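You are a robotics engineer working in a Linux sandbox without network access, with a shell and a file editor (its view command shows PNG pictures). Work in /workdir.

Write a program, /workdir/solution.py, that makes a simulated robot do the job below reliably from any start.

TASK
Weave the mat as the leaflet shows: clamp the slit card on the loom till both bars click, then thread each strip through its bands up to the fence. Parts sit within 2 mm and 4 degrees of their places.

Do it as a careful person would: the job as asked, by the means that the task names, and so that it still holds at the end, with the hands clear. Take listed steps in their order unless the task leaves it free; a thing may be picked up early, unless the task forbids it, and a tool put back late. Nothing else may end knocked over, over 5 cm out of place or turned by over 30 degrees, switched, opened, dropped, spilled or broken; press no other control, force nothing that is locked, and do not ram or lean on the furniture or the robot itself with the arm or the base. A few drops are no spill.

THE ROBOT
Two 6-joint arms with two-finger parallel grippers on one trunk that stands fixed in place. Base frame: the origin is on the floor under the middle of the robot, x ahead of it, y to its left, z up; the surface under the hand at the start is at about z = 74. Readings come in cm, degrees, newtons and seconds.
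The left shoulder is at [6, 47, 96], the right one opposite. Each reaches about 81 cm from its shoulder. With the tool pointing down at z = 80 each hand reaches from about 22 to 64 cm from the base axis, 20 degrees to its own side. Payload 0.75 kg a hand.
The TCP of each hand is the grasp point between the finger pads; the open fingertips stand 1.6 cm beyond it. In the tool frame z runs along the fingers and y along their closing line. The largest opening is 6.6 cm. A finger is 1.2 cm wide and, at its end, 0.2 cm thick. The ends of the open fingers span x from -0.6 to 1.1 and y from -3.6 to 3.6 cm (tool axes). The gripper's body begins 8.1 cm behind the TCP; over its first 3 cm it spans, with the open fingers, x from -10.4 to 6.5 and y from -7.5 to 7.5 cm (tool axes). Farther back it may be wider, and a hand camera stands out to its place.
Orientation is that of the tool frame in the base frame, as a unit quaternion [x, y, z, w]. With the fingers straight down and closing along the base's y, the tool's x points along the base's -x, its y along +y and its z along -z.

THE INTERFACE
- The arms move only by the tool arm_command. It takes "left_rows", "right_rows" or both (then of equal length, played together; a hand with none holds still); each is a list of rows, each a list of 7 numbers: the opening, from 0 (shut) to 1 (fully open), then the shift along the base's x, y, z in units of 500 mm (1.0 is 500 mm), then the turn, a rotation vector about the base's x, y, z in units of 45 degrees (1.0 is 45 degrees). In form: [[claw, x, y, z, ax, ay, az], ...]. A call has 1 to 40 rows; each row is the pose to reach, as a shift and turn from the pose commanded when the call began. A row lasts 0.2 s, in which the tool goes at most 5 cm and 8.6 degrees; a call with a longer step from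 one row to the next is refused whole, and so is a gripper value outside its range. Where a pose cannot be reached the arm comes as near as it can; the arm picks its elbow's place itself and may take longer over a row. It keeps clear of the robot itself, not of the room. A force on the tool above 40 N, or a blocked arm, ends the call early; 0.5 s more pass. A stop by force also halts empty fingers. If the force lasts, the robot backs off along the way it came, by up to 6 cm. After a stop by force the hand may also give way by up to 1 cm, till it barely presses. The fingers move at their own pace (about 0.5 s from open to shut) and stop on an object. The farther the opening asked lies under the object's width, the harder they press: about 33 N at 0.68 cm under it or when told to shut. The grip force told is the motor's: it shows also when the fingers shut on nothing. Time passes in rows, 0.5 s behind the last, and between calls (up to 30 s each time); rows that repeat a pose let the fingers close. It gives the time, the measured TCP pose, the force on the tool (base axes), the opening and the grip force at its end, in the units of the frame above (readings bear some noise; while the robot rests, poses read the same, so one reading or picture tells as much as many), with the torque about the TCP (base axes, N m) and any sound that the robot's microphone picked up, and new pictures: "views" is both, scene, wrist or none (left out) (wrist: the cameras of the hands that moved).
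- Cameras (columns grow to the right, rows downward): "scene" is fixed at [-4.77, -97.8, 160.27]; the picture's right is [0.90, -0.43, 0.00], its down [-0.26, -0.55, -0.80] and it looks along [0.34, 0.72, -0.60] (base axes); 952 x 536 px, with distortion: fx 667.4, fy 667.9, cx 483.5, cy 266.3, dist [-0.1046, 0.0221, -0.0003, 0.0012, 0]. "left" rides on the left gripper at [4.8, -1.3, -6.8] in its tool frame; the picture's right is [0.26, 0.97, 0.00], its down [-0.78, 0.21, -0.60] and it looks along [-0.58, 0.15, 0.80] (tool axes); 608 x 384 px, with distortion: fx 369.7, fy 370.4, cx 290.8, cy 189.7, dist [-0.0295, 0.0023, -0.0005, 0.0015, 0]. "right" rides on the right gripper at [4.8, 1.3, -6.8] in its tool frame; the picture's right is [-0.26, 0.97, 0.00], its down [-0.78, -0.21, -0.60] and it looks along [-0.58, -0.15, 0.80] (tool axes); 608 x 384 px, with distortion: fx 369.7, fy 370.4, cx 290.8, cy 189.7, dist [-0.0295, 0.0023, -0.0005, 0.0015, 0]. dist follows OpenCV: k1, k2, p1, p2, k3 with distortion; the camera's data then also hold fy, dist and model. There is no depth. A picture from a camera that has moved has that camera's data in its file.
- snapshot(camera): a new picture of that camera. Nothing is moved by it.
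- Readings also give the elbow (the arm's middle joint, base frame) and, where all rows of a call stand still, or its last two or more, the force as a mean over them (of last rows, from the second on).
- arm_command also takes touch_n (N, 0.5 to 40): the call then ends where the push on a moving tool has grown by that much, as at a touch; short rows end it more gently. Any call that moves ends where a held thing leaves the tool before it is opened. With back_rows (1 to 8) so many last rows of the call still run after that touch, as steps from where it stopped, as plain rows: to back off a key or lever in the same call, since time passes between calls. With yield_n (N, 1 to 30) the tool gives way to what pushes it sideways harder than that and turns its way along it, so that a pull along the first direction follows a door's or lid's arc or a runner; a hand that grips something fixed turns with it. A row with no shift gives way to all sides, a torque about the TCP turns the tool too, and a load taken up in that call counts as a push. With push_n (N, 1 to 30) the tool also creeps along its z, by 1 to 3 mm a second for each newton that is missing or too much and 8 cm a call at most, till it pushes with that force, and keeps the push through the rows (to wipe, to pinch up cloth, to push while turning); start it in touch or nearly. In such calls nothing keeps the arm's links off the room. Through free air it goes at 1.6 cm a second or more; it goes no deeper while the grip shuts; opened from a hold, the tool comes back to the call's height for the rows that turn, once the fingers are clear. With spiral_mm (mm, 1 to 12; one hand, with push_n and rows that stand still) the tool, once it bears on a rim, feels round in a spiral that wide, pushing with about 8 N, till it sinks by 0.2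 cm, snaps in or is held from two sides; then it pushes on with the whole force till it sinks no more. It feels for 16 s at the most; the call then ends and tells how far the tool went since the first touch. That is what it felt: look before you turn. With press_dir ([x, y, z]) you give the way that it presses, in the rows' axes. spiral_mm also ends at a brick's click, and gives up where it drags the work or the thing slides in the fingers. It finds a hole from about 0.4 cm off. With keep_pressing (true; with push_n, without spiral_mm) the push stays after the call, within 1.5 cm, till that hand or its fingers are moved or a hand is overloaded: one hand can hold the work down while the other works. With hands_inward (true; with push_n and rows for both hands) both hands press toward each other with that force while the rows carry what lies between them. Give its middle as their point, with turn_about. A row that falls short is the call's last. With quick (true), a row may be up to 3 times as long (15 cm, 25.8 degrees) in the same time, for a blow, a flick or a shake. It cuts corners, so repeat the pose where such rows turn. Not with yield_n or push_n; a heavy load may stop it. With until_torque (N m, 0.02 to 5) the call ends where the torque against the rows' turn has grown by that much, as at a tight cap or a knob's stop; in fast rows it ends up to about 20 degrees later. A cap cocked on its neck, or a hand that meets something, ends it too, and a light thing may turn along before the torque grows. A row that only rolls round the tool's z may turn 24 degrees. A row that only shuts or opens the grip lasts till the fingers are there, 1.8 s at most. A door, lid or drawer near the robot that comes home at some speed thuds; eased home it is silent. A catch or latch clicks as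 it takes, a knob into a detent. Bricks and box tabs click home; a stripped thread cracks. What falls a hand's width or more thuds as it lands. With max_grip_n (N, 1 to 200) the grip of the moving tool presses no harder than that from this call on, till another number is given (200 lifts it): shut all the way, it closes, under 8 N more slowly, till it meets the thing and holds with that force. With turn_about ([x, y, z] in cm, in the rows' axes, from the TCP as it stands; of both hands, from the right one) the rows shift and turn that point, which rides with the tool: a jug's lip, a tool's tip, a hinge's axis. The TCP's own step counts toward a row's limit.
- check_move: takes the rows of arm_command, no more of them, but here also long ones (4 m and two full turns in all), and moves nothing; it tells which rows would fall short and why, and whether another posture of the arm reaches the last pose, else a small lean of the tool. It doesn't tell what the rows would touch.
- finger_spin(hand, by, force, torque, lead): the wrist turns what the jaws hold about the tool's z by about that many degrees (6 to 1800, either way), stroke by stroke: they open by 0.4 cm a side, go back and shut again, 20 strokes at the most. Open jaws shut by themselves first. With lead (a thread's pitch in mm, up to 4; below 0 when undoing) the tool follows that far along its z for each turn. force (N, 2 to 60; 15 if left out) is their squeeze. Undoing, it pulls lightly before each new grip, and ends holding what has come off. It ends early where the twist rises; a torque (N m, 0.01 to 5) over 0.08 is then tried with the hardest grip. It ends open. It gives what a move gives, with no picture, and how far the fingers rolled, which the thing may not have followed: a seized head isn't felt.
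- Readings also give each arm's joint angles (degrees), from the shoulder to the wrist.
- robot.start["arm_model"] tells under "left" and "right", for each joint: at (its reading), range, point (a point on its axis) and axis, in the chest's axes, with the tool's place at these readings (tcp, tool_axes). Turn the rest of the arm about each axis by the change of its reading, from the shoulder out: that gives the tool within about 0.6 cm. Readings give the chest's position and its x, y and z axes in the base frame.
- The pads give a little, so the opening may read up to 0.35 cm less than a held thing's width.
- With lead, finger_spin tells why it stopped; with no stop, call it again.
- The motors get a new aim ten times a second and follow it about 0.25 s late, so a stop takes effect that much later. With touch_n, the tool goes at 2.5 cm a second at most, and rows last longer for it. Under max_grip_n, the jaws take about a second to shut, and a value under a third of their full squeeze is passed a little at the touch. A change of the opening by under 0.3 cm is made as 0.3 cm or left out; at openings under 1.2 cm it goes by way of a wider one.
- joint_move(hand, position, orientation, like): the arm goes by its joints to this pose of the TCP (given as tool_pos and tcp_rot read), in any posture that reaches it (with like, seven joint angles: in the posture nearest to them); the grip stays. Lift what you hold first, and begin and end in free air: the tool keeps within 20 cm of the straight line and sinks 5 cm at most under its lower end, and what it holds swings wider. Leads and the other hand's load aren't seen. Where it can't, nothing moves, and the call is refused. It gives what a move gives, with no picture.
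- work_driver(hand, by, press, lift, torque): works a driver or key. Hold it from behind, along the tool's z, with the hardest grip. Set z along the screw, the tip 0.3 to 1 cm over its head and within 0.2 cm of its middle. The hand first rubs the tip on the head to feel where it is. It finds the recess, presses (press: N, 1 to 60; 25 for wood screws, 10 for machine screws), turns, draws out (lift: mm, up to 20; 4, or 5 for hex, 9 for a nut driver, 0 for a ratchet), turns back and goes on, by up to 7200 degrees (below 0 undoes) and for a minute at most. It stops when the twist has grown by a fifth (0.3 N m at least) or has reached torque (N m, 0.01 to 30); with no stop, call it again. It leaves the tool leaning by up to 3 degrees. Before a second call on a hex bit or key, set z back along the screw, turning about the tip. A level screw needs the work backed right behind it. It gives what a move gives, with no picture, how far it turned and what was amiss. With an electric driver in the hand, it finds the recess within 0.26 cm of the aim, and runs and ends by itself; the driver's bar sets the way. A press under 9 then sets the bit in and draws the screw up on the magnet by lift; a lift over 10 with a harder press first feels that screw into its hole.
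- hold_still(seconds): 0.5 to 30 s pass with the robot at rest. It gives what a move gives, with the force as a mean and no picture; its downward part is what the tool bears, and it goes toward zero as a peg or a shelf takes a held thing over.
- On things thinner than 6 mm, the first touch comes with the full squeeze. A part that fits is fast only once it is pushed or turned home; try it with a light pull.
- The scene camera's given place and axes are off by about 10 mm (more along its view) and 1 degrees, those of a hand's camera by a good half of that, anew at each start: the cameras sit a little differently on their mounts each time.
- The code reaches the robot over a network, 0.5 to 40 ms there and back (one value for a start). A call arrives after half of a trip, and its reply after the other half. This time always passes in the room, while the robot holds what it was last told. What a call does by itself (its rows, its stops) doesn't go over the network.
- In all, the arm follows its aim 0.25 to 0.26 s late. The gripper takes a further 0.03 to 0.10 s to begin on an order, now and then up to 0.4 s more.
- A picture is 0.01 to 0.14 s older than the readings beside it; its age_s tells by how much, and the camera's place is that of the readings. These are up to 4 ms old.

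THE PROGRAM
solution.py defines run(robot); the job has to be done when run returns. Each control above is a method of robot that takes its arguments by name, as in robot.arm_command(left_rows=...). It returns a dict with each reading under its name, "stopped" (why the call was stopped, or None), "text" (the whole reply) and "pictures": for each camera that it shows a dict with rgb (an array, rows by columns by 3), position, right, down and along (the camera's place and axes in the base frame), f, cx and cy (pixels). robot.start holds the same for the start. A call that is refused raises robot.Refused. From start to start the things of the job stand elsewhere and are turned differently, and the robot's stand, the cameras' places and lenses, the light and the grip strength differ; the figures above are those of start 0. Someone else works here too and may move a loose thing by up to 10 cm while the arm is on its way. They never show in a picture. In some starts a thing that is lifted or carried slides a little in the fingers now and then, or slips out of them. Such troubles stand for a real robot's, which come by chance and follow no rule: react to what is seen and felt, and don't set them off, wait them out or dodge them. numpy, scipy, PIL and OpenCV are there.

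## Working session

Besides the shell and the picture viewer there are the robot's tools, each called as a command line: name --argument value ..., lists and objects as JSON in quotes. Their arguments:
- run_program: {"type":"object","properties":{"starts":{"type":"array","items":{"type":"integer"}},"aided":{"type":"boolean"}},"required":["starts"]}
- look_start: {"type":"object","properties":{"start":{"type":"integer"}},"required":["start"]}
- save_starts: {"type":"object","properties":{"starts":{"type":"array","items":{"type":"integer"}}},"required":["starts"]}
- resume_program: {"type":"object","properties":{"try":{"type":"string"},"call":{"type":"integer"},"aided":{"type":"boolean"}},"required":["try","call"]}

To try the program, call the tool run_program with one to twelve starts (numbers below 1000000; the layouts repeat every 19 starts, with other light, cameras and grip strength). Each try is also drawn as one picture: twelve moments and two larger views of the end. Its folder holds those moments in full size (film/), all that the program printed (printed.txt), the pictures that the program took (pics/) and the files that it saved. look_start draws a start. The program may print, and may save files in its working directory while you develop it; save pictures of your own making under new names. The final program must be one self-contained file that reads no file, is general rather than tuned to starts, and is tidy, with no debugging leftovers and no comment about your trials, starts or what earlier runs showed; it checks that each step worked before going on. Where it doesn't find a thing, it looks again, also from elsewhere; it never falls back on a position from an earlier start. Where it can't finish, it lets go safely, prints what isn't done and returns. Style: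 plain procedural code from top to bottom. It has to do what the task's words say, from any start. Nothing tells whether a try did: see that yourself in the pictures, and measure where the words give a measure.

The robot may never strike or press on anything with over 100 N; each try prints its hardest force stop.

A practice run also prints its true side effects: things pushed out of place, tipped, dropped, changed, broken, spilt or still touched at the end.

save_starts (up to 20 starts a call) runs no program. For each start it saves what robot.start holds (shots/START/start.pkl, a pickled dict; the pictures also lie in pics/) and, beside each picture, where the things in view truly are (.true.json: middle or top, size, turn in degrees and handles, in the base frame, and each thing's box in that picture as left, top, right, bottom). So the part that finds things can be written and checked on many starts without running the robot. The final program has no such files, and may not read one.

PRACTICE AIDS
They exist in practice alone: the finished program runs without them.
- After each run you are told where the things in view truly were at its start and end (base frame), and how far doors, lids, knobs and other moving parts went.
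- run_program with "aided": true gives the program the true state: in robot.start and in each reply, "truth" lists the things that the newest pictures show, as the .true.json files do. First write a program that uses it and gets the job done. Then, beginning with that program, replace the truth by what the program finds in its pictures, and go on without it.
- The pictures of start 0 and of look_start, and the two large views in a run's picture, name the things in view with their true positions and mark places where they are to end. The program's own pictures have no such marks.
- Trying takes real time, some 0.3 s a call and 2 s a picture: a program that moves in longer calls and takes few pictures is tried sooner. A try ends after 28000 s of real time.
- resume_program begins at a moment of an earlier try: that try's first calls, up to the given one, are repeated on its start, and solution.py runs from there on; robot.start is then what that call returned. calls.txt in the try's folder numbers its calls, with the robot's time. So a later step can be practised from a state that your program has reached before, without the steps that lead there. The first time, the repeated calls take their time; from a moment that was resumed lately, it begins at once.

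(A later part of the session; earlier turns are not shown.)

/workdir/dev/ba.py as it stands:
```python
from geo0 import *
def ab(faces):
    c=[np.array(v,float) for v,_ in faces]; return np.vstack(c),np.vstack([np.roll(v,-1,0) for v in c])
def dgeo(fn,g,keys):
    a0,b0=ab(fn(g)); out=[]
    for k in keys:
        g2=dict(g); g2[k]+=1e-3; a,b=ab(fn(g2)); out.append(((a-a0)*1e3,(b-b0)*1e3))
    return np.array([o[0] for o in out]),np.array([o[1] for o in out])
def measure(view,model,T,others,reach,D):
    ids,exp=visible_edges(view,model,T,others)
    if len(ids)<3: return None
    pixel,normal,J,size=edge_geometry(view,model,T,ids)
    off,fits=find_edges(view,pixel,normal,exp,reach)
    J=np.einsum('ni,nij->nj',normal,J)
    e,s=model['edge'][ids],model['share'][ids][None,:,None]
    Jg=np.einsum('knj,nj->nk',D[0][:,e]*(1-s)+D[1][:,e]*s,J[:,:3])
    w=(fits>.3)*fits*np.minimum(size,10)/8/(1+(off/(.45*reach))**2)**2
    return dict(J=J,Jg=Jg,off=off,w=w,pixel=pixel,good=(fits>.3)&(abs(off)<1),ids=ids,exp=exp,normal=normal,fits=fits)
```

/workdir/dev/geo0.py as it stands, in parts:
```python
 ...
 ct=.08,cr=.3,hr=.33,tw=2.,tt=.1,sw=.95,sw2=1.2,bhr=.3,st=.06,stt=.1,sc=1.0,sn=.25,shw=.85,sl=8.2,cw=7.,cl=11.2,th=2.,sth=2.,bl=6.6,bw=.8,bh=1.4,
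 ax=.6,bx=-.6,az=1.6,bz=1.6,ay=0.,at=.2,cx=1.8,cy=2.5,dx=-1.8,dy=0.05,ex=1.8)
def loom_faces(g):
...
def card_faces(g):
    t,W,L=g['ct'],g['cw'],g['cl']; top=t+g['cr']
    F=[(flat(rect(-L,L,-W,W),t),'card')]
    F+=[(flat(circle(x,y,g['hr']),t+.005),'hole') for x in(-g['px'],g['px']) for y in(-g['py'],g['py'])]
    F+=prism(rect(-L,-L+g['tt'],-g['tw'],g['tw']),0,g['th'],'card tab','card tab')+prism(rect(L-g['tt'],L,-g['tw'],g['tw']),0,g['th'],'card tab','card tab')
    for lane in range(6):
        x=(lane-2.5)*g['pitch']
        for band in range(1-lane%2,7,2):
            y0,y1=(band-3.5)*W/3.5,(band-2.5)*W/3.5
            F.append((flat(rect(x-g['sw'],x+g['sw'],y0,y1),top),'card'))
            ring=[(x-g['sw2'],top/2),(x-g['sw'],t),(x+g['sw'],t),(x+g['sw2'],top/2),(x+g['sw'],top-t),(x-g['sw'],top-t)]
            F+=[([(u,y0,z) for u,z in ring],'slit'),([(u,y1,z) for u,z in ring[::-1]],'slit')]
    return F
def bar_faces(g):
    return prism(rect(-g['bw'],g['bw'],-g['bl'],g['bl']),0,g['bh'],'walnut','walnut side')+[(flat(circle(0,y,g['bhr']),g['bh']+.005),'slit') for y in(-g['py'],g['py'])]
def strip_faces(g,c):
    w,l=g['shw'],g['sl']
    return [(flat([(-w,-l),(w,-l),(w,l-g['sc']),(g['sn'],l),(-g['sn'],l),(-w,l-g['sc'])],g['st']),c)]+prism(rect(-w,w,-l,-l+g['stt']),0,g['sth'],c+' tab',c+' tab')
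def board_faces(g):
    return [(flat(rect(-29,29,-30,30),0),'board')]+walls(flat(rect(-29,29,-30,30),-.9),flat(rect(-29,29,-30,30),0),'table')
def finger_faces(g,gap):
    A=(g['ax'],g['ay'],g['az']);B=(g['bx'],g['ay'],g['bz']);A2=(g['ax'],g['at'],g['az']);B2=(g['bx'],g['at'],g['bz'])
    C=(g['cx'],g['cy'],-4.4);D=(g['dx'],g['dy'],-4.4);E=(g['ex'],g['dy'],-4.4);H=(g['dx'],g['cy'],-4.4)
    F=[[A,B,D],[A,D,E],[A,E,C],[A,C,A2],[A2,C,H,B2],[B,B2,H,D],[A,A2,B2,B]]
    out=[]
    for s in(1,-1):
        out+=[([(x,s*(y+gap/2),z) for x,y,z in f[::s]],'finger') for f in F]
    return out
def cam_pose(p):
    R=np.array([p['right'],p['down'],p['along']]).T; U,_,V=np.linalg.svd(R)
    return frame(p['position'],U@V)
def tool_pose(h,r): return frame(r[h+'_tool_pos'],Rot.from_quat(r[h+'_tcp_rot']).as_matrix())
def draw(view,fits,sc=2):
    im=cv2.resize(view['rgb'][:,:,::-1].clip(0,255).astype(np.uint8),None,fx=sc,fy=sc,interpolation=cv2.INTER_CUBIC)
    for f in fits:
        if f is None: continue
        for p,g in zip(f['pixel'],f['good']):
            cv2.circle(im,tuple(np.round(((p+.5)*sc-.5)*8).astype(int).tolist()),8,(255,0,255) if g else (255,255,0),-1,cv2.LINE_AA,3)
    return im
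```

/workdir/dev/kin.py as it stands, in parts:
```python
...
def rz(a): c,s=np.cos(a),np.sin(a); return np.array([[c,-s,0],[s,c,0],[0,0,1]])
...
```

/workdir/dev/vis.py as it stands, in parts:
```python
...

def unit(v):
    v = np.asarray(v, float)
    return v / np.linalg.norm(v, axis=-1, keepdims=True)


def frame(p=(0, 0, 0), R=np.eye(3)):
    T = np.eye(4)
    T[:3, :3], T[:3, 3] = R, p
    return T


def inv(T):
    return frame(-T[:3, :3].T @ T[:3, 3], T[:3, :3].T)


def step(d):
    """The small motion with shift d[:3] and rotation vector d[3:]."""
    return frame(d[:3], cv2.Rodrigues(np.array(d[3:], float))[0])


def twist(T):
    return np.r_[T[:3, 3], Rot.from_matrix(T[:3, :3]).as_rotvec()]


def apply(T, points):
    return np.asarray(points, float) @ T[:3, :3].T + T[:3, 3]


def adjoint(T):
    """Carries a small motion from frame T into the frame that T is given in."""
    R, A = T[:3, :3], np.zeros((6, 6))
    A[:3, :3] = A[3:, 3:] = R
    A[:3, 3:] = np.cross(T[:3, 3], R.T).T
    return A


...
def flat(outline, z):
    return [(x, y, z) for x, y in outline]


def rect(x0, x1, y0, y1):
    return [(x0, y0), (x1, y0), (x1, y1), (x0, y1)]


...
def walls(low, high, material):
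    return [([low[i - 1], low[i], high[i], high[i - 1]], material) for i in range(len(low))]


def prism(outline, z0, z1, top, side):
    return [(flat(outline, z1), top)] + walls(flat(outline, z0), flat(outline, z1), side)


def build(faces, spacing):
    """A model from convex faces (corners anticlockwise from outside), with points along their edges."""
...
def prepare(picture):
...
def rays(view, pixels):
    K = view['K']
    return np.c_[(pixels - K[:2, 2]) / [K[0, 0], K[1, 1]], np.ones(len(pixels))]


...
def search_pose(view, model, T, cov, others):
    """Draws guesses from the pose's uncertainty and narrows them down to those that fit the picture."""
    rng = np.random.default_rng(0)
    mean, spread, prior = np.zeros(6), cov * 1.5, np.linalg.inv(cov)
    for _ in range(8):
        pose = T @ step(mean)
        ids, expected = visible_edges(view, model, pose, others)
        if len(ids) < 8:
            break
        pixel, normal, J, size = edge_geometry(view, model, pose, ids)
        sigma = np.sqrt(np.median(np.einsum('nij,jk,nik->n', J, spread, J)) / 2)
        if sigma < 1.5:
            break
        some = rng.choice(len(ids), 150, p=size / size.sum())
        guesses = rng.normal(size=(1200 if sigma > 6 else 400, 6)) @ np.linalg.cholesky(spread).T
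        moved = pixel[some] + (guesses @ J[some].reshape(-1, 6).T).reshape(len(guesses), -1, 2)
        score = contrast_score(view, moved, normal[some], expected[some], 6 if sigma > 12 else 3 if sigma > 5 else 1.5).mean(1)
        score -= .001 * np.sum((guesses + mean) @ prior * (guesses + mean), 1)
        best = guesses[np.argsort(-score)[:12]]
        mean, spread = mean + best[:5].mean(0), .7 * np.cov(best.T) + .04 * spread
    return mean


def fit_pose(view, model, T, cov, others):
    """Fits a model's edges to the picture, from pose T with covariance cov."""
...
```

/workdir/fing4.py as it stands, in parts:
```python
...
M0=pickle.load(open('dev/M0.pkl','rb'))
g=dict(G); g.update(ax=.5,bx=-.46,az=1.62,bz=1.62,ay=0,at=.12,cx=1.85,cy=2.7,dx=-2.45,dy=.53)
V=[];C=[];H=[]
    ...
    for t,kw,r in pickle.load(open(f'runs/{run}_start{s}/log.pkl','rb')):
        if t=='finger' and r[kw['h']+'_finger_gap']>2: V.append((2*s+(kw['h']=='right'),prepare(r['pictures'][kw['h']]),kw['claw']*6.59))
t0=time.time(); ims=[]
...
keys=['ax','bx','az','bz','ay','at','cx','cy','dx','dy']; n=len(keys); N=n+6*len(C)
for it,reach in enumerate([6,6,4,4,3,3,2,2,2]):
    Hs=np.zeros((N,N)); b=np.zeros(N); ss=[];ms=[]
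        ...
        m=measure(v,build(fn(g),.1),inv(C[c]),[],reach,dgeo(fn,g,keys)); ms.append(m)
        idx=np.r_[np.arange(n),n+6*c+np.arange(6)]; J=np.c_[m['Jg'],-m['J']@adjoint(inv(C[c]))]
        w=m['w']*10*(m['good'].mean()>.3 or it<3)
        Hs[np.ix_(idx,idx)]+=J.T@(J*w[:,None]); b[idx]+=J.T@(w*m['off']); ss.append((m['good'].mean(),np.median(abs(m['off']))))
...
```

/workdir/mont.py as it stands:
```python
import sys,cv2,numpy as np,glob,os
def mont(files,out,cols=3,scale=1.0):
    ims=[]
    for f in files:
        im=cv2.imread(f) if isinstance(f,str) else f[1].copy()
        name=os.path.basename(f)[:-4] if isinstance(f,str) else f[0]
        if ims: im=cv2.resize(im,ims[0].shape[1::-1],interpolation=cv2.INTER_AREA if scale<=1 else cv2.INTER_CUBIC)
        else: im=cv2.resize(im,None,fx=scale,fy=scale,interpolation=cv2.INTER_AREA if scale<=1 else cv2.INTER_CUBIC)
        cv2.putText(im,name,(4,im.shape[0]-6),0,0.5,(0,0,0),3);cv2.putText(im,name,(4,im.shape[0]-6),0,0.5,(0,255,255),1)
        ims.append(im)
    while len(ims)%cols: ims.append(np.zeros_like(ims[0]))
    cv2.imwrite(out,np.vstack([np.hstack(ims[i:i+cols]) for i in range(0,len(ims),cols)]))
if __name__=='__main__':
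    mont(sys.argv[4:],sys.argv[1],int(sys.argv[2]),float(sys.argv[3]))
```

```bash
cd /workdir; sed -i "s/-m\['J'\]@adjoint(inv(C\[c\]))/-m['J']@adjoint(C[c])/" fing4.py; python3 fing4.py | tail -11
```

```text
[0.848 0.24 ] {'ax': 0.544, 'bx': -0.461, 'az': 1.664, 'bz': 1.667, 'ay': 0.028, 'at': 0.19, 'cx': 1.805, 'cy': 2.689, 'dx': -2.543, 'dy': 0.575}
[0.846 0.237] {'ax': 0.534, 'bx': -0.473, 'az': 1.684, 'bz': 1.687, 'ay': 0.035, 'at': 0.195, 'cx': 1.81, 'cy': 2.68, 'dx': -2.54, 'dy': 0.574}
[0.846 0.235] {'ax': 0.529, 'bx': -0.479, 'az': 1.697, 'bz': 1.7, 'ay': 0.04, 'at': 0.2, 'cx': 1.814, 'cy': 2.674, 'dx': -2.54, 'dy': 0.575}
[0.01  0.01  0.007 0.007 0.002 0.004 0.006 0.006 0.005 0.002]
[0.323 0.344 0.597 0.006 0.007 0.007]
[[0.756 0.517 0.827 0.735 0.672 1.376 1.109 0.516 0.773 0.868 0.319 1.051 0.438 0.755 1.011 0.306 0.785 0.654 0.573 1.364 0.496 0.625 0.911 0.325 1.303 0.3   1.467 0.761 0.992 0.905 1.226 0.8
  0.364 1.056 0.84  0.883 0.397 0.469 0.442 1.429]
 [0.733 0.846 0.623 0.579 0.075 1.436 0.503 0.701 0.632 0.677 0.819 0.966 0.519 0.573 0.993 0.692 0.605 0.665 0.485 0.561 0.62  0.786 0.525 0.43  0.344 0.275 0.317 0.491 0.289 0.472 0.58  0.181
  0.39  0.56  0.402 0.863 0.532 0.412 1.015 0.602]
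 [0.79  0.921 0.82  0.99  0.995 0.606 0.989 0.924 0.981 0.807 1.    0.971 0.877 0.98  0.876 0.903 0.831 0.842 0.888 0.995 0.882 0.981 0.943 0.973 0.626 0.99  0.994 0.976 0.984 0.832 0.984 0.995
  0.929 0.99  0.927 0.791 0.977 0.851 0.9   0.984]]
```

View /workdir/my/a.png

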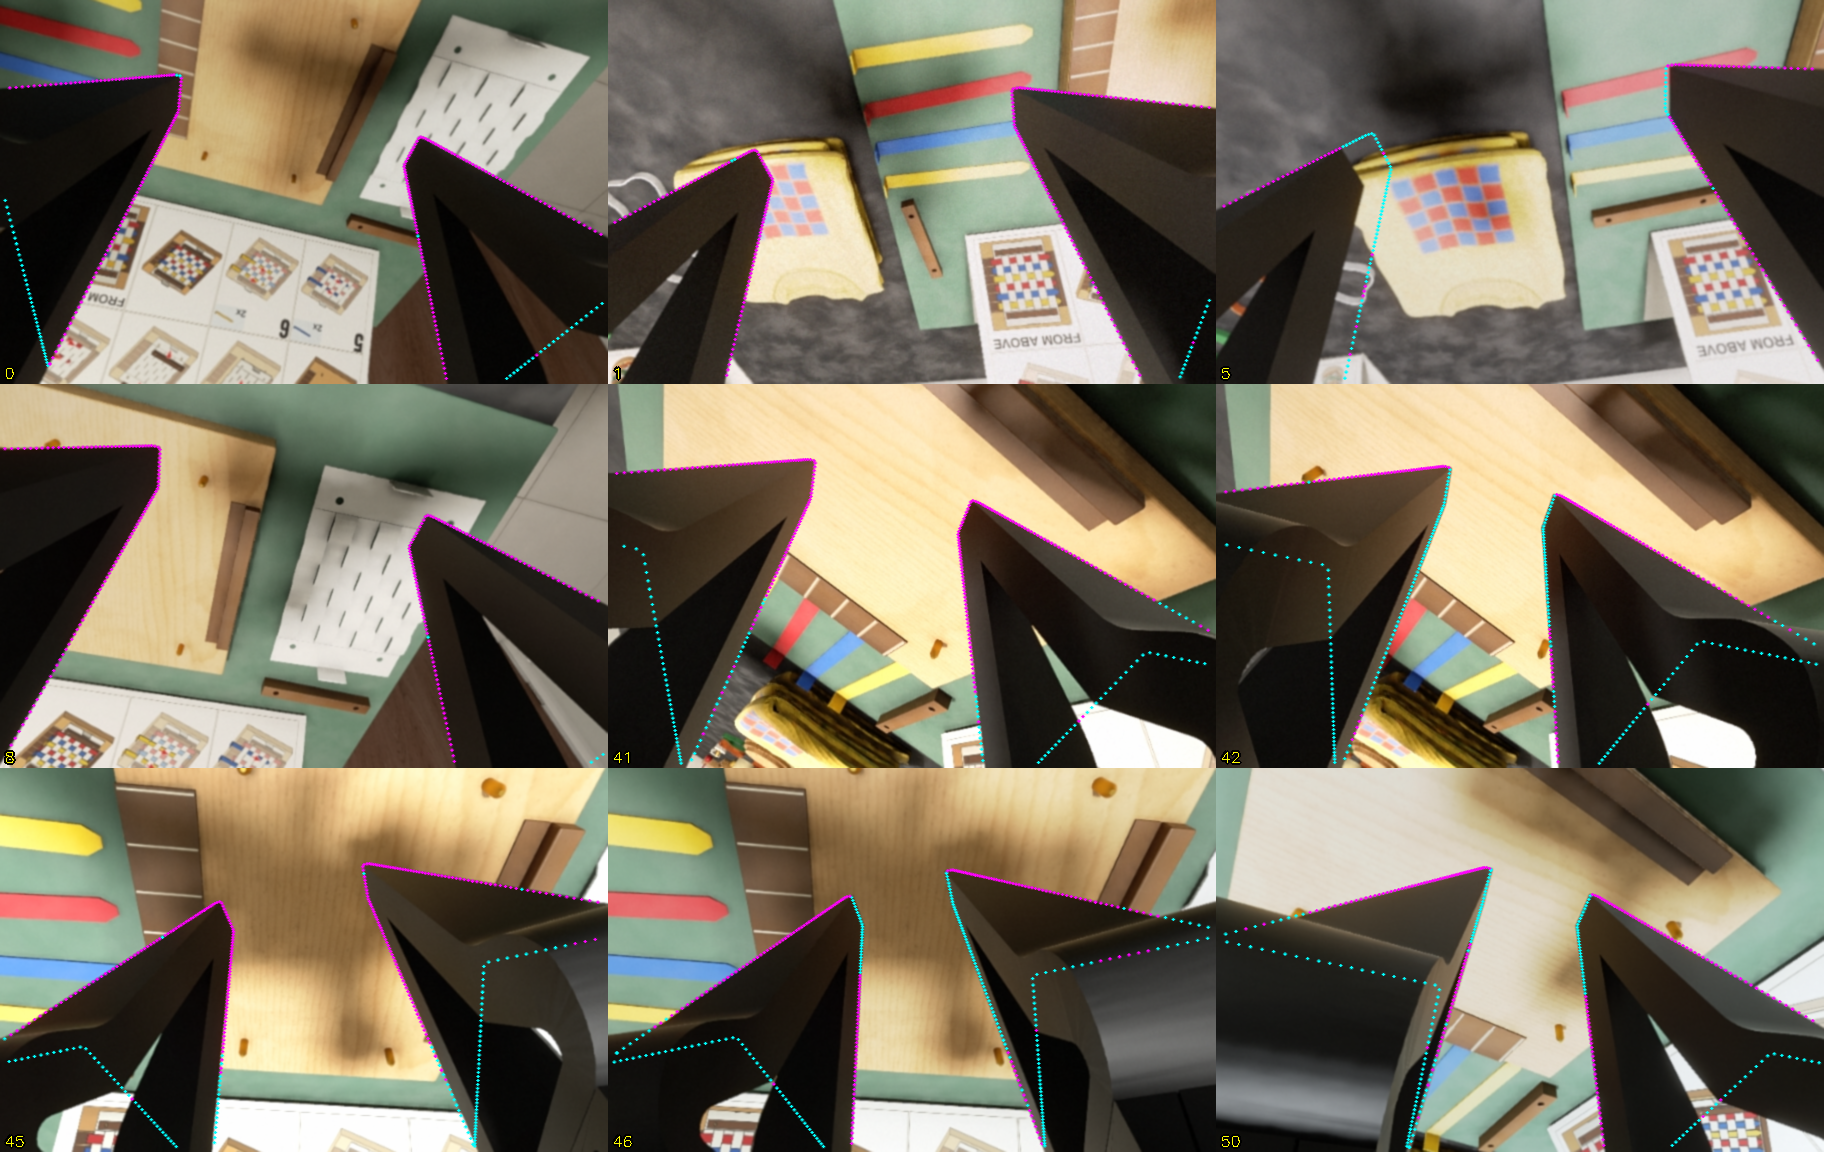

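```bash
cd /workdir; python3 - <<'E'
s=open('dev/geo0.py').read()
s=s.replace("""    out=[]
    for s in(1,-1):
        out+=[([(x,s*(y+gap/2),z) for x,y,z in f[::s]],'finger') for f in F]
""","""    ring=[(-3.,-4.),(-3.,-8.),(3.3,-8.),(3.3,-5.6),(2.9,-4.6),(2.,-3.9)]
    lo,hi=[(x,.45,z) for x,z in ring],[(x,3.4,z) for x,z in ring]
    F=[(f,'finger') for f in F]+walls(hi,lo,'unknown')+[(lo,'unknown')]
    out=[]
    for s in(1,-1):
        out+=[([(x,s*(y+gap/2),z) for x,y,z in f[::s]],m) for f,m in F]
""")
open('dev/geo0.py','w').write(s)
s=open('fing4.py').read()
s=s.replace("w=m['w']*10*(m['good'].mean()>.3 or it<3)","w=m['w']*10*(m['good'].mean()>.75 or gap<6)*(10 if gap<6 else 1)").replace("[6,6,4,4,3,3,2,2,2]","[6]*8+[4,4,3,3,3,3]").replace("ay=0,at=.12","ay=0.03,at=.18")
s+="""
for c,px in((34,(100,141)),(34,(560,233)),(35,(450,173)),(16,(100,157))):
    r=rays(V[0][1],np.array([px],float))[0]@C[c][:3,:3].T; o=C[c][:3,3]
    print([(o+r*(z-o[2])/r[2]).round(2).tolist() for z in(-5.5,-5,-4.5,-4)])
"""
open('fing4.py','w').write(s)
E
python3 fing4.py | tail -17
```

```text
[0.877 0.394] {'ax': 0.948, 'bx': -0.027, 'az': 1.432, 'bz': 1.418, 'ay': -0.044, 'at': 0.127, 'cx': 2.101, 'cy': 2.717, 'dx': -2.141, 'dy': 0.544}
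[0.877 0.378] {'ax': 0.948, 'bx': -0.026, 'az': 1.439, 'bz': 1.424, 'ay': -0.044, 'at': 0.127, 'cx': 2.104, 'cy': 2.717, 'dx': -2.142, 'dy': 0.544}
[0.875 0.375] {'ax': 0.948, 'bx': -0.026, 'az': 1.44, 'bz': 1.425, 'ay': -0.045, 'at': 0.127, 'cx': 2.104, 'cy': 2.717, 'dx': -2.141, 'dy': 0.543}
[0.875 0.374] {'ax': 0.948, 'bx': -0.025, 'az': 1.441, 'bz': 1.425, 'ay': -0.045, 'at': 0.127, 'cx': 2.104, 'cy': 2.717, 'dx': -2.141, 'dy': 0.543}
[0.875 0.374] {'ax': 0.948, 'bx': -0.025, 'az': 1.44, 'bz': 1.425, 'ay': -0.045, 'at': 0.127, 'cx': 2.104, 'cy': 2.717, 'dx': -2.14, 'dy': 0.543}
[0.057 0.057 0.057 0.057 0.001 0.002 0.058 0.025 0.06  0.006]
[0.331 0.345 0.536 0.006 0.007 0.006]
[[0.788 0.305 1.066 0.503 0.358 0.    0.926 0.314 0.461 0.784 0.461 0.904 0.577 0.503 1.003 0.322 0.656 0.507 0.751 1.038 0.735 0.309 0.862 0.123 0.    0.223 1.303 0.673 0.867 1.13  1.397 0.629
  0.272 0.798 0.619 0.854 0.08  0.646 0.417 1.133]
 [0.676 0.735 0.696 0.701 0.231 0.    0.616 0.835 0.4   0.355 1.081 0.937 0.833 0.446 1.034 0.69  0.184 0.952 0.447 0.494 0.85  0.561 0.578 0.625 0.    0.422 0.437 0.619 0.508 0.307 0.278 0.432
  0.319 0.544 0.183 0.715 0.764 0.472 1.045 0.394]
 [0.987 0.995 0.996 0.99  0.99  0.063 0.989 0.995 0.995 0.991 1.    0.99  1.    0.99  0.995 0.981 0.547 0.588 0.986 0.995 0.995 0.995 1.    0.99  0.232 0.995 0.988 0.975 0.978 0.996 0.972 0.995
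  0.995 0.995 0.553 0.556 0.981 0.986 0.986 0.984]]
[[3.28, -1.5, -5.5], [2.93, -1.71, -5.0], [2.59, -1.92, -4.5], [2.25, -2.13, -4.0]]
[[3.33, 1.1, -5.5], [3.0, 1.7, -5.0], [2.67, 2.3, -4.5], [2.35, 2.89, -4.0]]
[[3.42, 1.8, -5.5], [3.02, 1.96, -5.0], [2.62, 2.13, -4.5], [2.22, 2.3, -4.0]]
[[3.38, -2.53, -5.5], [3.0, -2.74, -5.0], [2.63, -2.96, -4.5], [2.25, -3.17, -4.0]]
```

```bash
cd /workdir; cat > fing5.py <<'E'
import pickle,sys,time; sys.path.insert(0,'dev')
from ba import *
np.set_printoptions(precision=3,suppress=True,linewidth=200)
M0=pickle.load(open('dev/M0.pkl','rb')); C=pickle.load(open('dev/mounts.pkl','rb'))
g=dict(G); g.update({'ax': 0.948, 'bx': -0.025, 'az': 1.44, 'bz': 1.425, 'ay': -0.045, 'at': 0.127, 'cx': 2.104, 'cy': 2.717, 'dx': -2.14, 'dy': 0.543})
L=pickle.load(open(f'runs/004_start17/log.pkl','rb'))
L.insert(0,('saved',None,pickle.load(open(f'shots/17/start.pkl','rb'))))
for t,kw,r in L:
    h='left'
    if h not in (r.get('pictures') or {}): continue
    v=prepare(r['pictures'][h]); gap=r[h+'_finger_gap']; c=C[34]; A=adjoint(c); cov=A@np.diag([.1]*3+[.0001]*3)**2@A.T
    f=fit_pose(v,build(finger_faces(g,gap),.1),inv(c),cov,[])
    print(t,gap,round(f['share'],2),f['d'][:3],np.abs(f['found']-f['pixel']).mean().round(2),twist(inv(tool_pose(h,r))@cam_pose(r['pictures'][h])@inv(M0[h])))
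E
python3 fing5.py
```

```text
saved 6.6 0.99 [-0.038  0.01   0.099] 0.11 [ 0.006 -0.02   0.021 -0.001  0.002  0.003]
start 6.6 0.99 [-0.038  0.01   0.099] 0.11 [ 0.006 -0.02   0.021 -0.001  0.002  0.003]
look 6.6 0.93 [-0.038  0.01   0.095] 0.12 [ 0.004 -0.051  0.044 -0.001  0.     0.001]
look 6.6 0.96 [-0.038  0.01   0.105] 0.1 [-0.01  -0.039  0.024 -0.002 -0.002  0.002]
look 6.6 0.82 [-0.036  0.013  0.096] 0.2 [ 0.059 -0.039  0.053 -0.001  0.     0.001]
look 6.6 0.92 [-0.038  0.012  0.105] 0.15 [ 0.002  0.048  0.064  0.    -0.002  0.002]
look 6.6 0.9 [-0.038  0.011  0.101] 0.18 [-0.022 -0.061  0.026 -0.002  0.002  0.001]
look 6.6 0.99 [-0.038  0.013  0.102] 0.09 [-0.027 -0.028  0.031  0.001  0.001  0.003]
again 6.6 1.0 [-0.038  0.013  0.101] 0.1 [-0.007 -0.012  0.011  0.003  0.     0.003]
again 6.6 0.97 [-0.038  0.012  0.101] 0.11 [ 0.002  0.018  0.034  0.002 -0.001  0.002]
look 6.6 0.93 [-0.037  0.013  0.096] 0.13 [-0.014  0.013  0.04   0.003  0.001  0.002]
look 6.6 0.86 [-0.038  0.012  0.096] 0.2 [-0.003 -0.005  0.006 -0.     0.001  0.002]
look 6.6 0.86 [-0.038  0.012  0.101] 0.17 [-0.014 -0.012  0.027 -0.001  0.003  0.002]
look 6.6 0.94 [-0.038  0.012  0.1  ] 0.1 [-0.034  0.029  0.014  0.002 -0.     0.002]
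look 6.6 0.99 [-0.037  0.012  0.098] 0.09 [0.001 0.001 0.016 0.001 0.001 0.002]
look 6.6 0.96 [-0.039  0.012  0.103] 0.1 [-0.01  -0.05  -0.012  0.001  0.002  0.001]
finger 5.3 0.94 [-0.028  0.007  0.072] 0.11 [-0.007 -0.052 -0.011  0.002  0.001  0.001]
finger 4.0 0.94 [-0.008  0.001  0.021] 0.12 [-0.007 -0.044  0.033  0.002  0.002  0.002]
finger 2.6 0.88 [ 0.033 -0.009 -0.088] 0.15 [-0.012 -0.038  0.038  0.002  0.001  0.001]
finger 1.3 0.87 [ 0.075 -0.026 -0.184] 0.27 [-0.019 -0.037  0.032  0.001 -0.001  0.001]
finger 0.0 0.91 [-0.031 -0.    -0.01 ] 0.15 [-0.005 -0.011  0.02   0.002 -0.     0.001]
finger 6.58 0.96 [-0.037  0.012  0.097] 0.1 [-0.019 -0.006  0.027  0.003  0.001  0.002]
look 6.58 0.89 [-0.036  0.012  0.097] 0.16 [-0.032  0.023 -0.01   0.003  0.001  0.001]
look 6.58 0.99 [-0.036  0.011  0.092] 0.08 [-0.052  0.017  0.039  0.002 -0.     0.001]
look 6.58 0.68 [-0.038  0.011  0.102] 0.32 [ 0.018  0.037  0.017  0.001 -0.001  0.002]
look 6.58 0.7 [-0.038  0.011  0.106] 0.29 [ 0.04   0.033  0.062 -0.    -0.004  0.001]
again 6.58 0.66 [-0.038  0.011  0.104] 0.36 [ 0.042  0.051  0.073  0.    -0.002  0.002]
again 6.58 0.79 [-0.038  0.011  0.105] 0.27 [ 0.037  0.032  0.041  0.001 -0.004  0.001]
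look 6.58 0.91 [-0.038  0.011  0.099] 0.12 [ 0.06  -0.014  0.005 -0.002 -0.003  0.001]
look 6.58 0.93 [-0.035  0.011  0.094] 0.13 [ 0.026  0.033  0.019  0.001 -0.003  0.003]
look 6.58 0.73 [-0.036  0.01   0.094] 0.25 [ 0.05   0.009  0.025 -0.    -0.003  0.001]
look 6.58 0.89 [-0.036  0.012  0.097] 0.14 [-0.022  0.021  0.021  0.    -0.002  0.002]
look 6.58 0.71 [-0.035  0.011  0.099] 0.33 [ 0.052 -0.001  0.068 -0.002 -0.003  0.002]
look 6.58 0.73 [-0.035  0.012  0.102] 0.33 [ 0.038 -0.007 -0.    -0.001 -0.003  0.002]
```

```bash
cd /workdir; python3 - <<'E'
s=open('fing4.py').read()
s=s.replace("kw['claw']*6.59","r[kw['h']+'_finger_gap']").replace(",6.59))",",st[h+'_finger_gap']))").replace("ax=.5,bx=-.46,az=1.62,bz=1.62,ay=0.03,at=.18,cx=1.85,cy=2.7,dx=-2.45,dy=.53","ax=.87,bx=-.12,az=1.6,bz=1.6,ay=0.02,at=.18,cx=2.05,cy=2.8,dx=-2.28,dy=.6").replace("_finger_gap']>2","_finger_gap']>1")
open('fing4.py','w').write(s)
s=open('dev/geo0.py').read()
s=s.replace("(3.3,-8.),(3.3,-5.6),(2.9,-4.6),(2.,-3.9)","(3.6,-8.),(3.6,-5.7),(2.25,-3.9)")
open('dev/geo0.py','w').write(s)
E
python3 fing4.py | tail -14 | head -9
```

```text
[0.95  0.207] {'ax': 1.037, 'bx': 0.045, 'az': 1.503, 'bz': 1.481, 'ay': -0.003, 'at': 0.177, 'cx': 2.203, 'cy': 2.786, 'dx': -2.078, 'dy': 0.586}
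[0.95  0.207] {'ax': 1.037, 'bx': 0.045, 'az': 1.505, 'bz': 1.482, 'ay': -0.003, 'at': 0.177, 'cx': 2.204, 'cy': 2.787, 'dx': -2.078, 'dy': 0.586}
[0.012 0.012 0.056 0.056 0.    0.001 0.011 0.025 0.029 0.006]
[0.345 0.351 0.552 0.005 0.007 0.006]
[[0.872 0.3   1.227 0.426 0.223 0.    0.875 0.32  0.328 0.849 0.564 0.867 0.699 0.422 1.064 0.449 0.744 0.667 0.891 0.904 0.871 0.193 0.875 0.248 0.    0.304 1.264 0.675 0.831 1.286 1.474 0.568
  0.374 0.692 0.606 1.071 0.082 0.791 0.503 1.022]
 [0.662 0.749 0.685 0.692 0.22  0.    0.616 0.824 0.405 0.369 1.059 0.936 0.794 0.458 1.039 0.683 0.192 0.901 0.425 0.49  0.824 0.581 0.573 0.608 0.    0.406 0.403 0.621 0.509 0.333 0.309 0.419
  0.311 0.554 0.238 0.713 0.767 0.467 1.039 0.404]
 [0.987 0.995 1.    0.99  0.995 0.053 0.994 0.995 1.    0.996 1.    0.99  0.995 0.99  0.996 0.981 0.986 0.991 0.991 1.    1.    0.995 0.995 0.991 0.014 0.99  0.988 0.98  0.978 0.996 0.983 1.
```

```bash
cd /workdir; python3 - <<'E'
s=open('dev/geo0.py').read()
s=s.replace("ax=.6,bx=-.6,az=1.6,bz=1.6,ay=0.,at=.2,cx=1.8,cy=2.5,dx=-1.8,dy=0.05,ex=1.8","ax=.9,bx=-.092,az=1.6,bz=1.577,ay=0.,at=.177,cx=2.086,cy=2.83,dx=-2.25,dy=0.595,ex=2.0")
open('dev/geo0.py','w').write(s)
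s=open('dev/vis.py').read()
s=s.replace("    rng = np.random.default_rng(0)\n","").replace("rng.","RNG.").replace("def unit(v):","RNG = np.random.default_rng(0)\n\n\ndef unit(v):",1)
open('dev/vis.py','w').write(s)
E
cat > geo1.py <<'E'
import pickle,sys,time; sys.path.insert(0,'dev')
from ba import *
from kin import rz
from mont import mont
np.set_printoptions(precision=3,suppress=True,linewidth=200)
M0=pickle.load(open('dev/M0.pkl','rb'))
def objects(truth):
    O=[]
    for t in truth:
        n=t['name']
        if 'yaw' not in t or t['tilt']: continue
        T=frame(t['centre'][:2]+[t['foot_top_z'][0]],rz(np.radians(t['yaw']+90)))
        if n=='slit card': O.append(['card',T])
        elif n=='clamp bar': O.append(['bar',T])
        elif n.endswith('strip'): O.append([n.split()[0],T])
        elif n=='weaving loom': O.append(['loom',T@frame([0,.5,0])])
        elif n=='weaving board': O.append(['board',T])
    return O
def faces_of(k,g):
    if k=='loom': return [(np.array(f)+[0,0,g['lh']],m) for f,m in loom_faces(g)]
    return {'card':card_faces,'bar':bar_faces,'board':board_faces}[k](g) if k in('card','bar','board') else strip_faces(g,k)
def mount(h,r):
    v=prepare(r['pictures'][h]); A=adjoint(M0[h]); cov=A@np.diag([.45,.45,.6]+[.008]*3)**2@A.T
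    f=max((fit_pose(v,build(finger_faces(G,r[h+'_finger_gap']),.1),inv(M0[h]),cov,[]) for k in range(6)),key=lambda f:f['share'])
    return inv(inv(M0[h])@step(f['d']))
if __name__=='__main__':
    D=[]
    for run in ['002_start7','004_start17','004_start8']:
        L=pickle.load(open(f'runs/{run}/log.pkl','rb')); O=objects(L[0][2]['truth']); M={h:mount(h,L[0][2]) for h in M0}
        world=build([(apply(T,f),m) for k,T in O for f,m in faces_of(k,G)],.5)
        P=[]; last=L[0][2]
        for i,(t,kw,r) in enumerate(L):
            if 'time' in r: last=r
            for h in M0:
                if h not in (r.get('pictures') or {}) or t=='finger': continue
                v=prepare(r['pictures'][h]); tool=tool_pose(h,last); C=tool@M[h]; A=adjoint(tool); cov=A@np.diag([.6]*3+[.04]*3)**2@A.T
                fg=[(build(finger_faces(G,last[h+'_finger_gap']),1),inv(M[h]))]
                best=None
                for k in range(3):
                    f=fit_pose(v,dict(world,points=apply(inv(tool),world['points']),a=apply(inv(tool),world['a']),b=apply(inv(tool),world['b']),normal=world['normal']@tool[:3,:3],along=world['along']@tool[:3,:3]),inv(M[h]),np.diag([.6]*3+[.04]*3)**2,fg)
                    if best is None or f['share']>best['share']: best=f
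                f=best; true=tool@inv(step(f['d']))
                print(run,i,h,round(f['share'],2),true[:3,3]-tool[:3,3],np.degrees(Rot.from_matrix(true[:3,:3]@tool[:3,:3].T).as_rotvec()))
                P.append(dict(i=i,h=h,tag=t,pic=r['pictures'][h],r={k:x for k,x in last.items() if k!='pictures'},kw=kw,C=true@M[h],share=f['share'],f=f))
        D.append(dict(run=run,O=O,M=M,P=P))
    pickle.dump(D,open('dev/D0.pkl','wb'))
    mont([(str(p['i']),draw(prepare(p['pic']),[p['f']],2)) for p in [D[0]['P'][k] for k in(2,5,10,20)]],'my/a.png',2,.75)
E
time python3 geo1.py | awk 'NR%3==0'
```

```text
002_start7 3 left 0.58 [0.001 0.395 0.1  ] [ 0.47  -1.166 -0.134]
002_start7 9 left 0.74 [ 0.055 -0.253  0.252] [ 2.227 -0.384 -0.261]
002_start7 15 left 0.68 [0.102 0.085 0.027] [ 1.524  0.702 -0.6  ]
002_start7 21 left 0.71 [ 0.098  0.315 -0.299] [-0.155 -0.389 -1.002]
002_start7 27 left 0.59 [ 0.023  0.163 -0.096] [ 1.176 -0.795 -1.018]
002_start7 34 right 0.75 [ 0.231 -0.016 -1.472] [-3.346  4.342  1.142]
002_start7 40 right 0.65 [ 0.288 -0.378 -0.036] [-1.924  1.456  1.658]
002_start7 46 right 0.55 [ 0.31  -0.603 -0.147] [-1.352  1.253  1.197]
002_start7 52 right 0.75 [ 0.011 -0.419 -0.154] [-0.467  1.435  1.559]
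002_start7 58 right 0.69 [ 0.152 -0.527 -0.207] [-0.473  1.18   1.853]
004_start17 3 left 0.56 [-0.448 -0.533  0.688] [ 0.595 -3.318 -2.444]
004_start17 7 left 0.82 [-0.204 -0.997  0.854] [ 1.814 -2.274 -2.995]
004_start17 12 left 0.77 [-0.203 -0.416  0.208] [ 1.942 -2.364 -2.984]
004_start17 16 left 0.67 [ 0.138 -0.253  0.078] [ 0.692 -2.296 -1.798]
004_start17 19 left 0.68 [ 0.067 -0.43   0.227] [ 1.422 -2.066 -2.618]
004_start17 28 left 0.81 [-0.089 -0.527  0.298] [ 1.929 -2.277 -2.944]
004_start17 32 left 0.63 [-0.515 -0.74   0.482] [ 1.827 -1.478 -3.799]
004_start17 36 left 0.6 [-0.073  0.006 -0.133] [ 1.132 -2.132 -2.523]
004_start17 39 left 0.62 [-0.205 -0.766  0.452] [ 2.407 -2.117 -2.988]
004_start17 44 right 0.64 [-0.595  0.158  0.62 ] [-2.995 -1.799  1.367]
004_start17 47 right 0.62 [-0.049  0.406  0.205] [-1.715 -1.535  1.877]
004_start17 52 right 0.6 [-0.002  0.437  0.37 ] [-0.507 -0.884  2.115]
004_start17 55 right 0.81 [-0.269  0.019 -0.35 ] [-0.865 -1.442  1.776]
004_start17 59 right 0.66 [0.211 0.309 0.174] [-0.593 -0.774  1.892]
004_start17 68 right 0.71 [-0.006  0.287  0.025] [-1.048 -1.274  2.03 ]
004_start17 73 right 0.71 [-0.154  0.116  0.456] [-0.144 -2.051  1.255]
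004_start17 76 right 0.54 [-0.239  0.736  0.245] [-1.393 -2.173  1.855]
004_start17 79 right 0.68 [-0.17   0.344  0.583] [-0.336 -2.053  1.487]
004_start8 3 left 0.65 [-0.24   1.09   0.584] [-0.878  0.689  1.139]
004_start8 6 left 0.55 [0.002 0.046 0.125] [-0.452  2.636 -0.66 ]
004_start8 10 left 0.46 [ 0.375  0.598 -0.112] [0.332 1.473 1.802]
004_start8 15 left 0.75 [0.165 0.48  0.308] [1.409 0.804 2.546]
004_start8 18 left 0.48 [ 0.148 -0.094  0.077] [-0.914  3.546 -0.11 ]
004_start8 27 left 0.48 [ 0.209 -0.294 -0.175] [1.245 1.727 1.21 ]
004_start8 31 left 0.66 [-0.014  0.425  0.339] [0.931 2.461 1.216]
004_start8 35 left 0.66 [0.771 0.647 0.419] [0.61  0.201 2.956]
004_start8 38 left 0.62 [0.11  0.382 0.478] [1.658 1.947 1.462]
004_start8 44 right 0.54 [-0.013  0.255  1.339] [ 1.661 -0.744 -1.604]
004_start8 47 right 0.57 [-0.294  0.187  1.548] [ 2.067 -0.766 -2.127]
004_start8 52 right 0.6 [0.024 0.236 0.676] [ 3.947  0.941 -1.358]
004_start8 55 right 0.56 [-0.165  0.474  0.545] [ 2.78  -0.369 -1.835]
004_start8 58 right 0.67 [-0.48   0.679  0.083] [ 3.041  0.297 -0.68 ]
004_start8 67 right 0.75 [ 0.607 -0.112  0.835] [ 2.707  0.136 -3.116]
004_start8 72 right 0.58 [-0.206  0.45   0.389] [ 3.614  1.309 -1.073]
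004_start8 75 right 0.59 [ 0.43  -0.11   1.234] [ 2.498  1.048 -3.388]
004_start8 78 right 0.79 [-0.547  0.092  0.17 ] [3.581 1.367 0.023]
real	1m11.556s
user	2m21.460s
sys	0m0.329s
```

View /workdir/my/a.png

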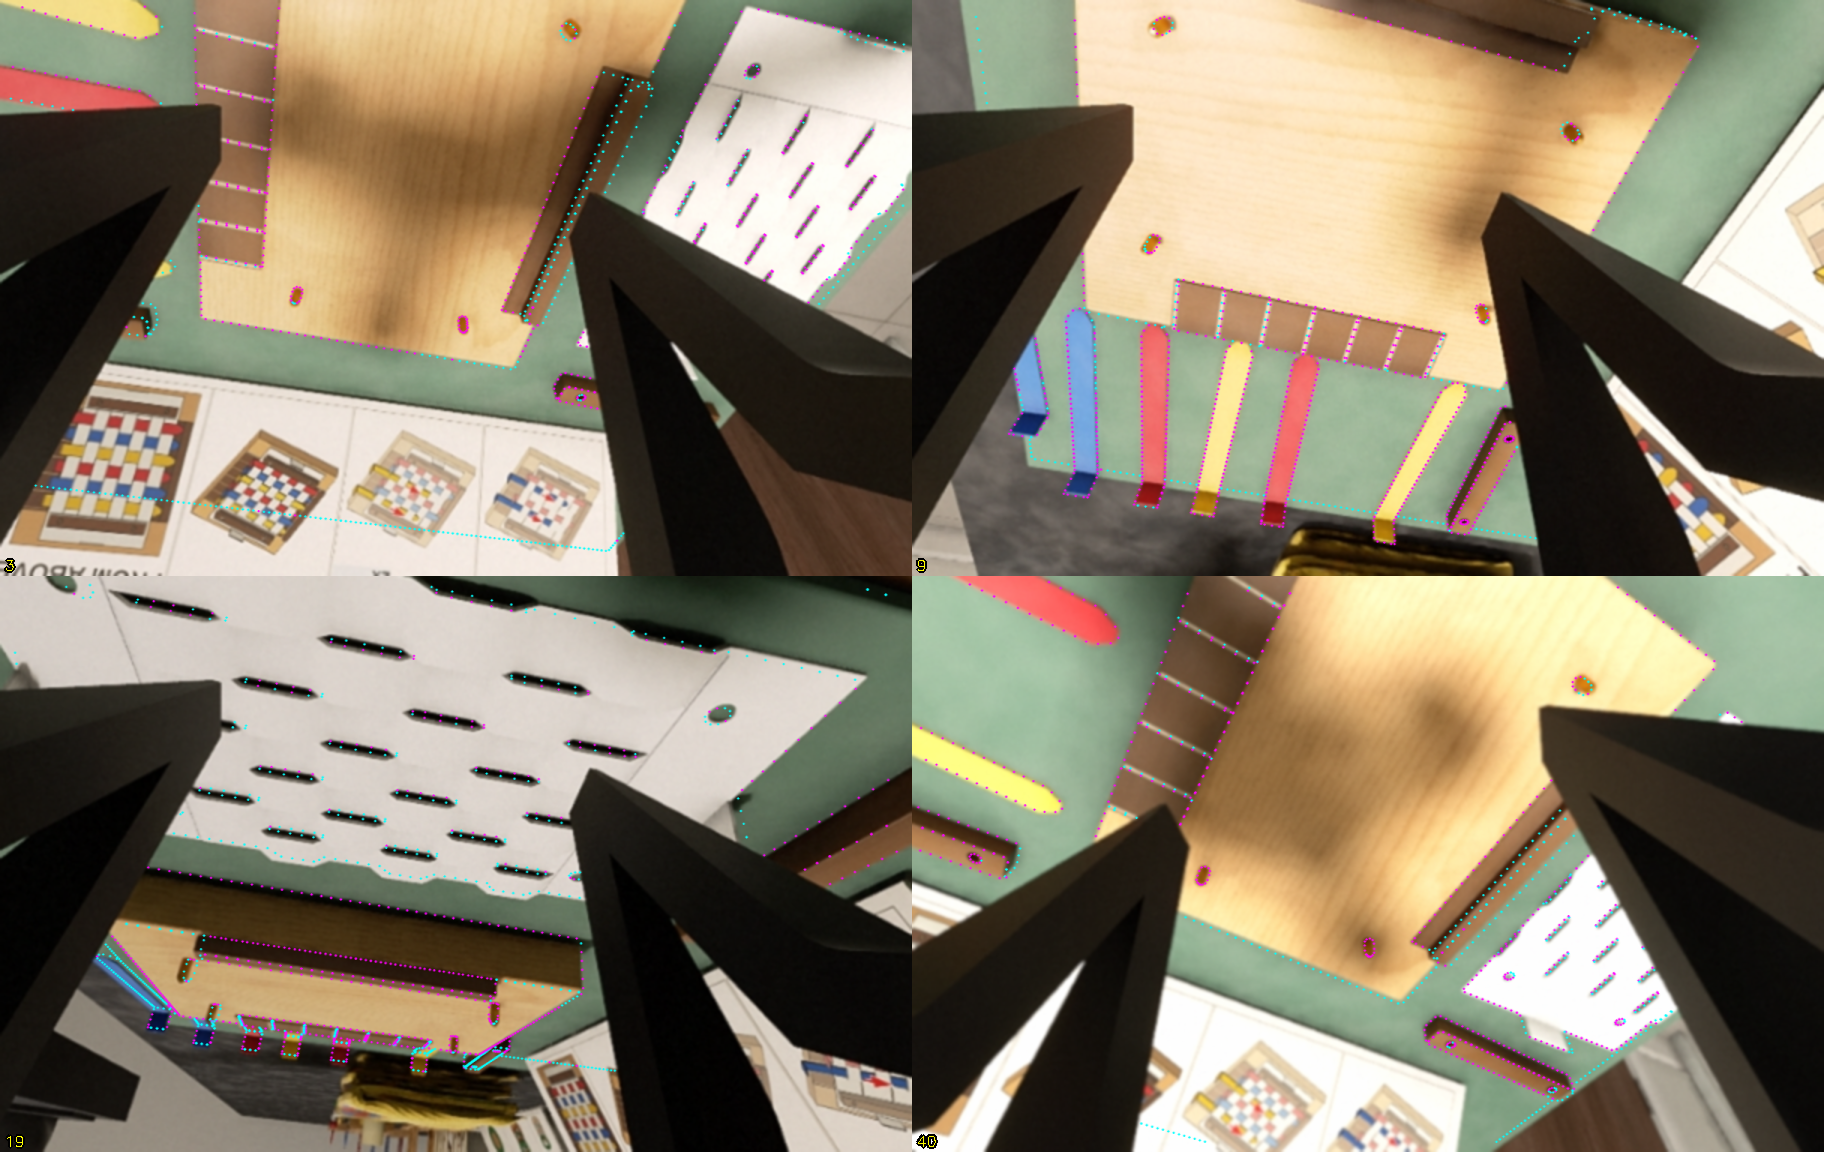

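```bash
cd /workdir; python3 - <<'E'
s=open('dev/geo0.py').read()
s=s.replace("""    return [(flat(rect(-29,29,-30,30),0),'board')]+walls(flat(rect(-29,29,-30,30),-.9),flat(rect(-29,29,-30,30),0),'table')""","""    o=rect(-g['b0'],29,-g['b1'],g['b2'])
    return [(flat(o,0),'board')]+walls(flat(o,-.9),flat(o,0),'table')""").replace("G=dict(","G=dict(b0=29.,b1=30.,b2=30.,tl=11.2,l0=10.5,l1=9.5,lx=12.,hx=8.5,hy=5.,bhy=5.,")
s=s.replace("prism(rect(-L,-L+g['tt']","prism(rect(-g['tl'],-g['tl']+g['tt']").replace("prism(rect(L-g['tt'],L,","prism(rect(g['tl']-g['tt'],g['tl'],")
s=s.replace("t+.005),'hole') for x in(-g['px'],g['px']) for y in(-g['py'],g['py'])","t+.005),'hole') for x in(-g['hx'],g['hx']) for y in(-g['hy'],g['hy'])").replace("'slit') for y in(-g['py'],g['py'])","'slit') for y in(-g['bhy'],g['bhy'])")
s=s.replace("fh=.9","fh=1.1").replace("f1=8.5","f1=8.3").replace("cl=11.2","cl=11.0").replace("pl=7.2","pl=7.35").replace("fl=7.2","fl=7.35").replace("hx=8.5","hx=8.4").replace("px=8.5","px=8.4")
open('dev/geo0.py','w').write(s)
E
cat > geo2.py <<'E'
import pickle,sys,time; sys.path.insert(0,'dev')
from geo1 import *
D=pickle.load(open(sys.argv[1],'rb')); g=dict(G); g.update(D[0].get('g',{}))
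KEYS={'loom':'lh pl p0 pt pitch lw f0 f1 f2 fh fl px py pr ph ph2 pr2'.split(),'card':'ct cr hr tw tt sw sw2 cw cl th tl hx hy pitch'.split(),'bar':'bhr bl bw bh bhy'.split(),'board':'b0 b1 b2'.split()}
for c in('red','blue','yellow'): KEYS[c]='st stt sc sn shw sl sth'.split()
keys=sorted(set(sum(KEYS.values(),[]))); n=len(keys); N=n
for d in D:
    d['P']=[p for p in d['P'] if p['r'][p['h']+'_finger_gap']>6]
    d['oi']=N; N+=3*len(d['O']); d['ci']=N; N+=6*len(d['P'])
for it,reach in enumerate(eval(sys.argv[2])):
    H=np.zeros((N,N)); b=np.zeros(N); H[range(n),range(n)]+=100; i=np.arange(n,N); H[i,i]+=3
    mod={k:build(faces_of(k,g),.3 if k!='board' else 1) for k in KEYS}; DG={k:dgeo(lambda g:faces_of(k,g),g,KEYS[k]) for k in KEYS}
    fg=build(finger_faces(g,6.6),1); stat={k:[] for k in KEYS}
    for d in D:
        for pi,p in enumerate(d['P']):
            v=prepare(p['pic']); Ci=inv(p['C']); sc=[(mod[k],Ci@T) for k,T in d['O']]; p['ms']=[]; p['H']=np.zeros((6,6))
            for oi,(k,T) in enumerate(d['O']):
                try: m=measure(v,*sc[oi],sc[:oi]+sc[oi+1:]+[(fg,inv(d['M'][p['h']]))],reach,DG[k])
                except ValueError: m=None
                if m is None: continue
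                m['k']=k; p['ms'].append(m); stat[k]+=list(m['good'])
                Jc=-m['J']@adjoint(inv(sc[oi][1]))
                J=np.c_[m['Jg'],m['J'][:,[0,1,5]]*(k not in('loom','board')),Jc]
                idx=np.r_[[keys.index(x) for x in KEYS[k]],d['oi']+3*oi+np.arange(3),d['ci']+6*pi+np.arange(6)]
                H[np.ix_(idx,idx)]+=J.T@(J*m['w'][:,None]); b[idx]+=J.T@(m['w']*m['off']); p['H']+=Jc.T@(Jc*m['w'][:,None])
    x=np.linalg.solve(H,b)*1.3
    for k,y in zip(keys,x): g[k]+=y
    for k in('tt','stt','pt','ct','st'): g[k]=max(g[k],.02)
    for d in D:
        for oi,o in enumerate(d['O']): y=x[d['oi']+3*oi:][:3]; o[1]=o[1]@step([y[0],y[1],0,0,0,y[2]])
        for pi,p in enumerate(d['P']): p['C']=p['C']@step(x[d['ci']+6*pi:][:6])
    print({k:round(float(np.mean(s)),2) for k,s in stat.items()})
for k in('loom','card','bar','board','red'): print({x:round(float(g[x]),3) for x in KEYS[k]})
D[0]['g']=g; pickle.dump(D,open('dev/D1.pkl','wb'))
mont([(str(p['i']),draw(prepare(p['pic']),p['ms'],2)) for p in [D[0]['P'][k] for k in(2,5,9,13)]],'my/a.png',2,.75)
E
export OPENBLAS_NUM_THREADS=1; time python3 geo2.py dev/D0.pkl "[8,8,6,6,5,4,4,3,3,2.5,2.5]"
```

```text
{'loom': 0.49, 'card': 0.43, 'bar': 0.85, 'board': 0.11, 'red': 0.9, 'blue': 0.75, 'yellow': 0.82}
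{'loom': 0.78, 'card': 0.81, 'bar': 0.9, 'board': 0.13, 'red': 0.94, 'blue': 0.87, 'yellow': 0.93}
{'loom': 0.79, 'card': 0.89, 'bar': 0.9, 'board': 0.18, 'red': 0.88, 'blue': 0.8, 'yellow': 0.89}
{'loom': 0.79, 'card': 0.9, 'bar': 0.9, 'board': 0.22, 'red': 0.9, 'blue': 0.83, 'yellow': 0.91}
{'loom': 0.79, 'card': 0.91, 'bar': 0.9, 'board': 0.25, 'red': 0.9, 'blue': 0.85, 'yellow': 0.91}
{'loom': 0.8, 'card': 0.91, 'bar': 0.91, 'board': 0.31, 'red': 0.91, 'blue': 0.89, 'yellow': 0.93}
{'loom': 0.81, 'card': 0.9, 'bar': 0.91, 'board': 0.32, 'red': 0.92, 'blue': 0.9, 'yellow': 0.93}
{'loom': 0.81, 'card': 0.9, 'bar': 0.91, 'board': 0.33, 'red': 0.92, 'blue': 0.9, 'yellow': 0.93}
{'loom': 0.81, 'card': 0.9, 'bar': 0.91, 'board': 0.33, 'red': 0.92, 'blue': 0.89, 'yellow': 0.93}
{'loom': 0.81, 'card': 0.91, 'bar': 0.91, 'board': 0.33, 'red': 0.93, 'blue': 0.89, 'yellow': 0.93}
{'loom': 0.81, 'card': 0.91, 'bar': 0.91, 'board': 0.32, 'red': 0.93, 'blue': 0.89, 'yellow': 0.93}
{'lh': 2.684, 'pl': 7.422, 'p0': 7.15, 'pt': 0.196, 'pitch': 2.408, 'lw': 0.091, 'f0': 7.158, 'f1': 8.269, 'f2': 9.387, 'fh': 0.917, 'fl': 7.401, 'px': 8.627, 'py': 5.019, 'pr': 0.253, 'ph': 1.078, 'ph2': 1.255, 'pr2': 0.125}
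{'ct': 0.072, 'cr': 0.425, 'hr': 0.327, 'tw': 1.614, 'tt': 0.02, 'sw': 1.116, 'sw2': 1.049, 'cw': 7.04, 'cl': 11.235, 'th': 1.999, 'tl': 11.226, 'hx': 8.625, 'hy': 5.027, 'pitch': 2.408}
{'bhr': 0.318, 'bl': 6.597, 'bw': 0.806, 'bh': 1.325, 'bhy': 5.011}
{'b0': 29.48, 'b1': 31.457, 'b2': 30.051}
{'st': 0.027, 'stt': 0.02, 'sc': 0.94, 'sn': 0.304, 'shw': 0.853, 'sl': 8.214, 'sth': 1.905}
real	1m12.924s
user	1m10.452s
sys	0m2.028s
```

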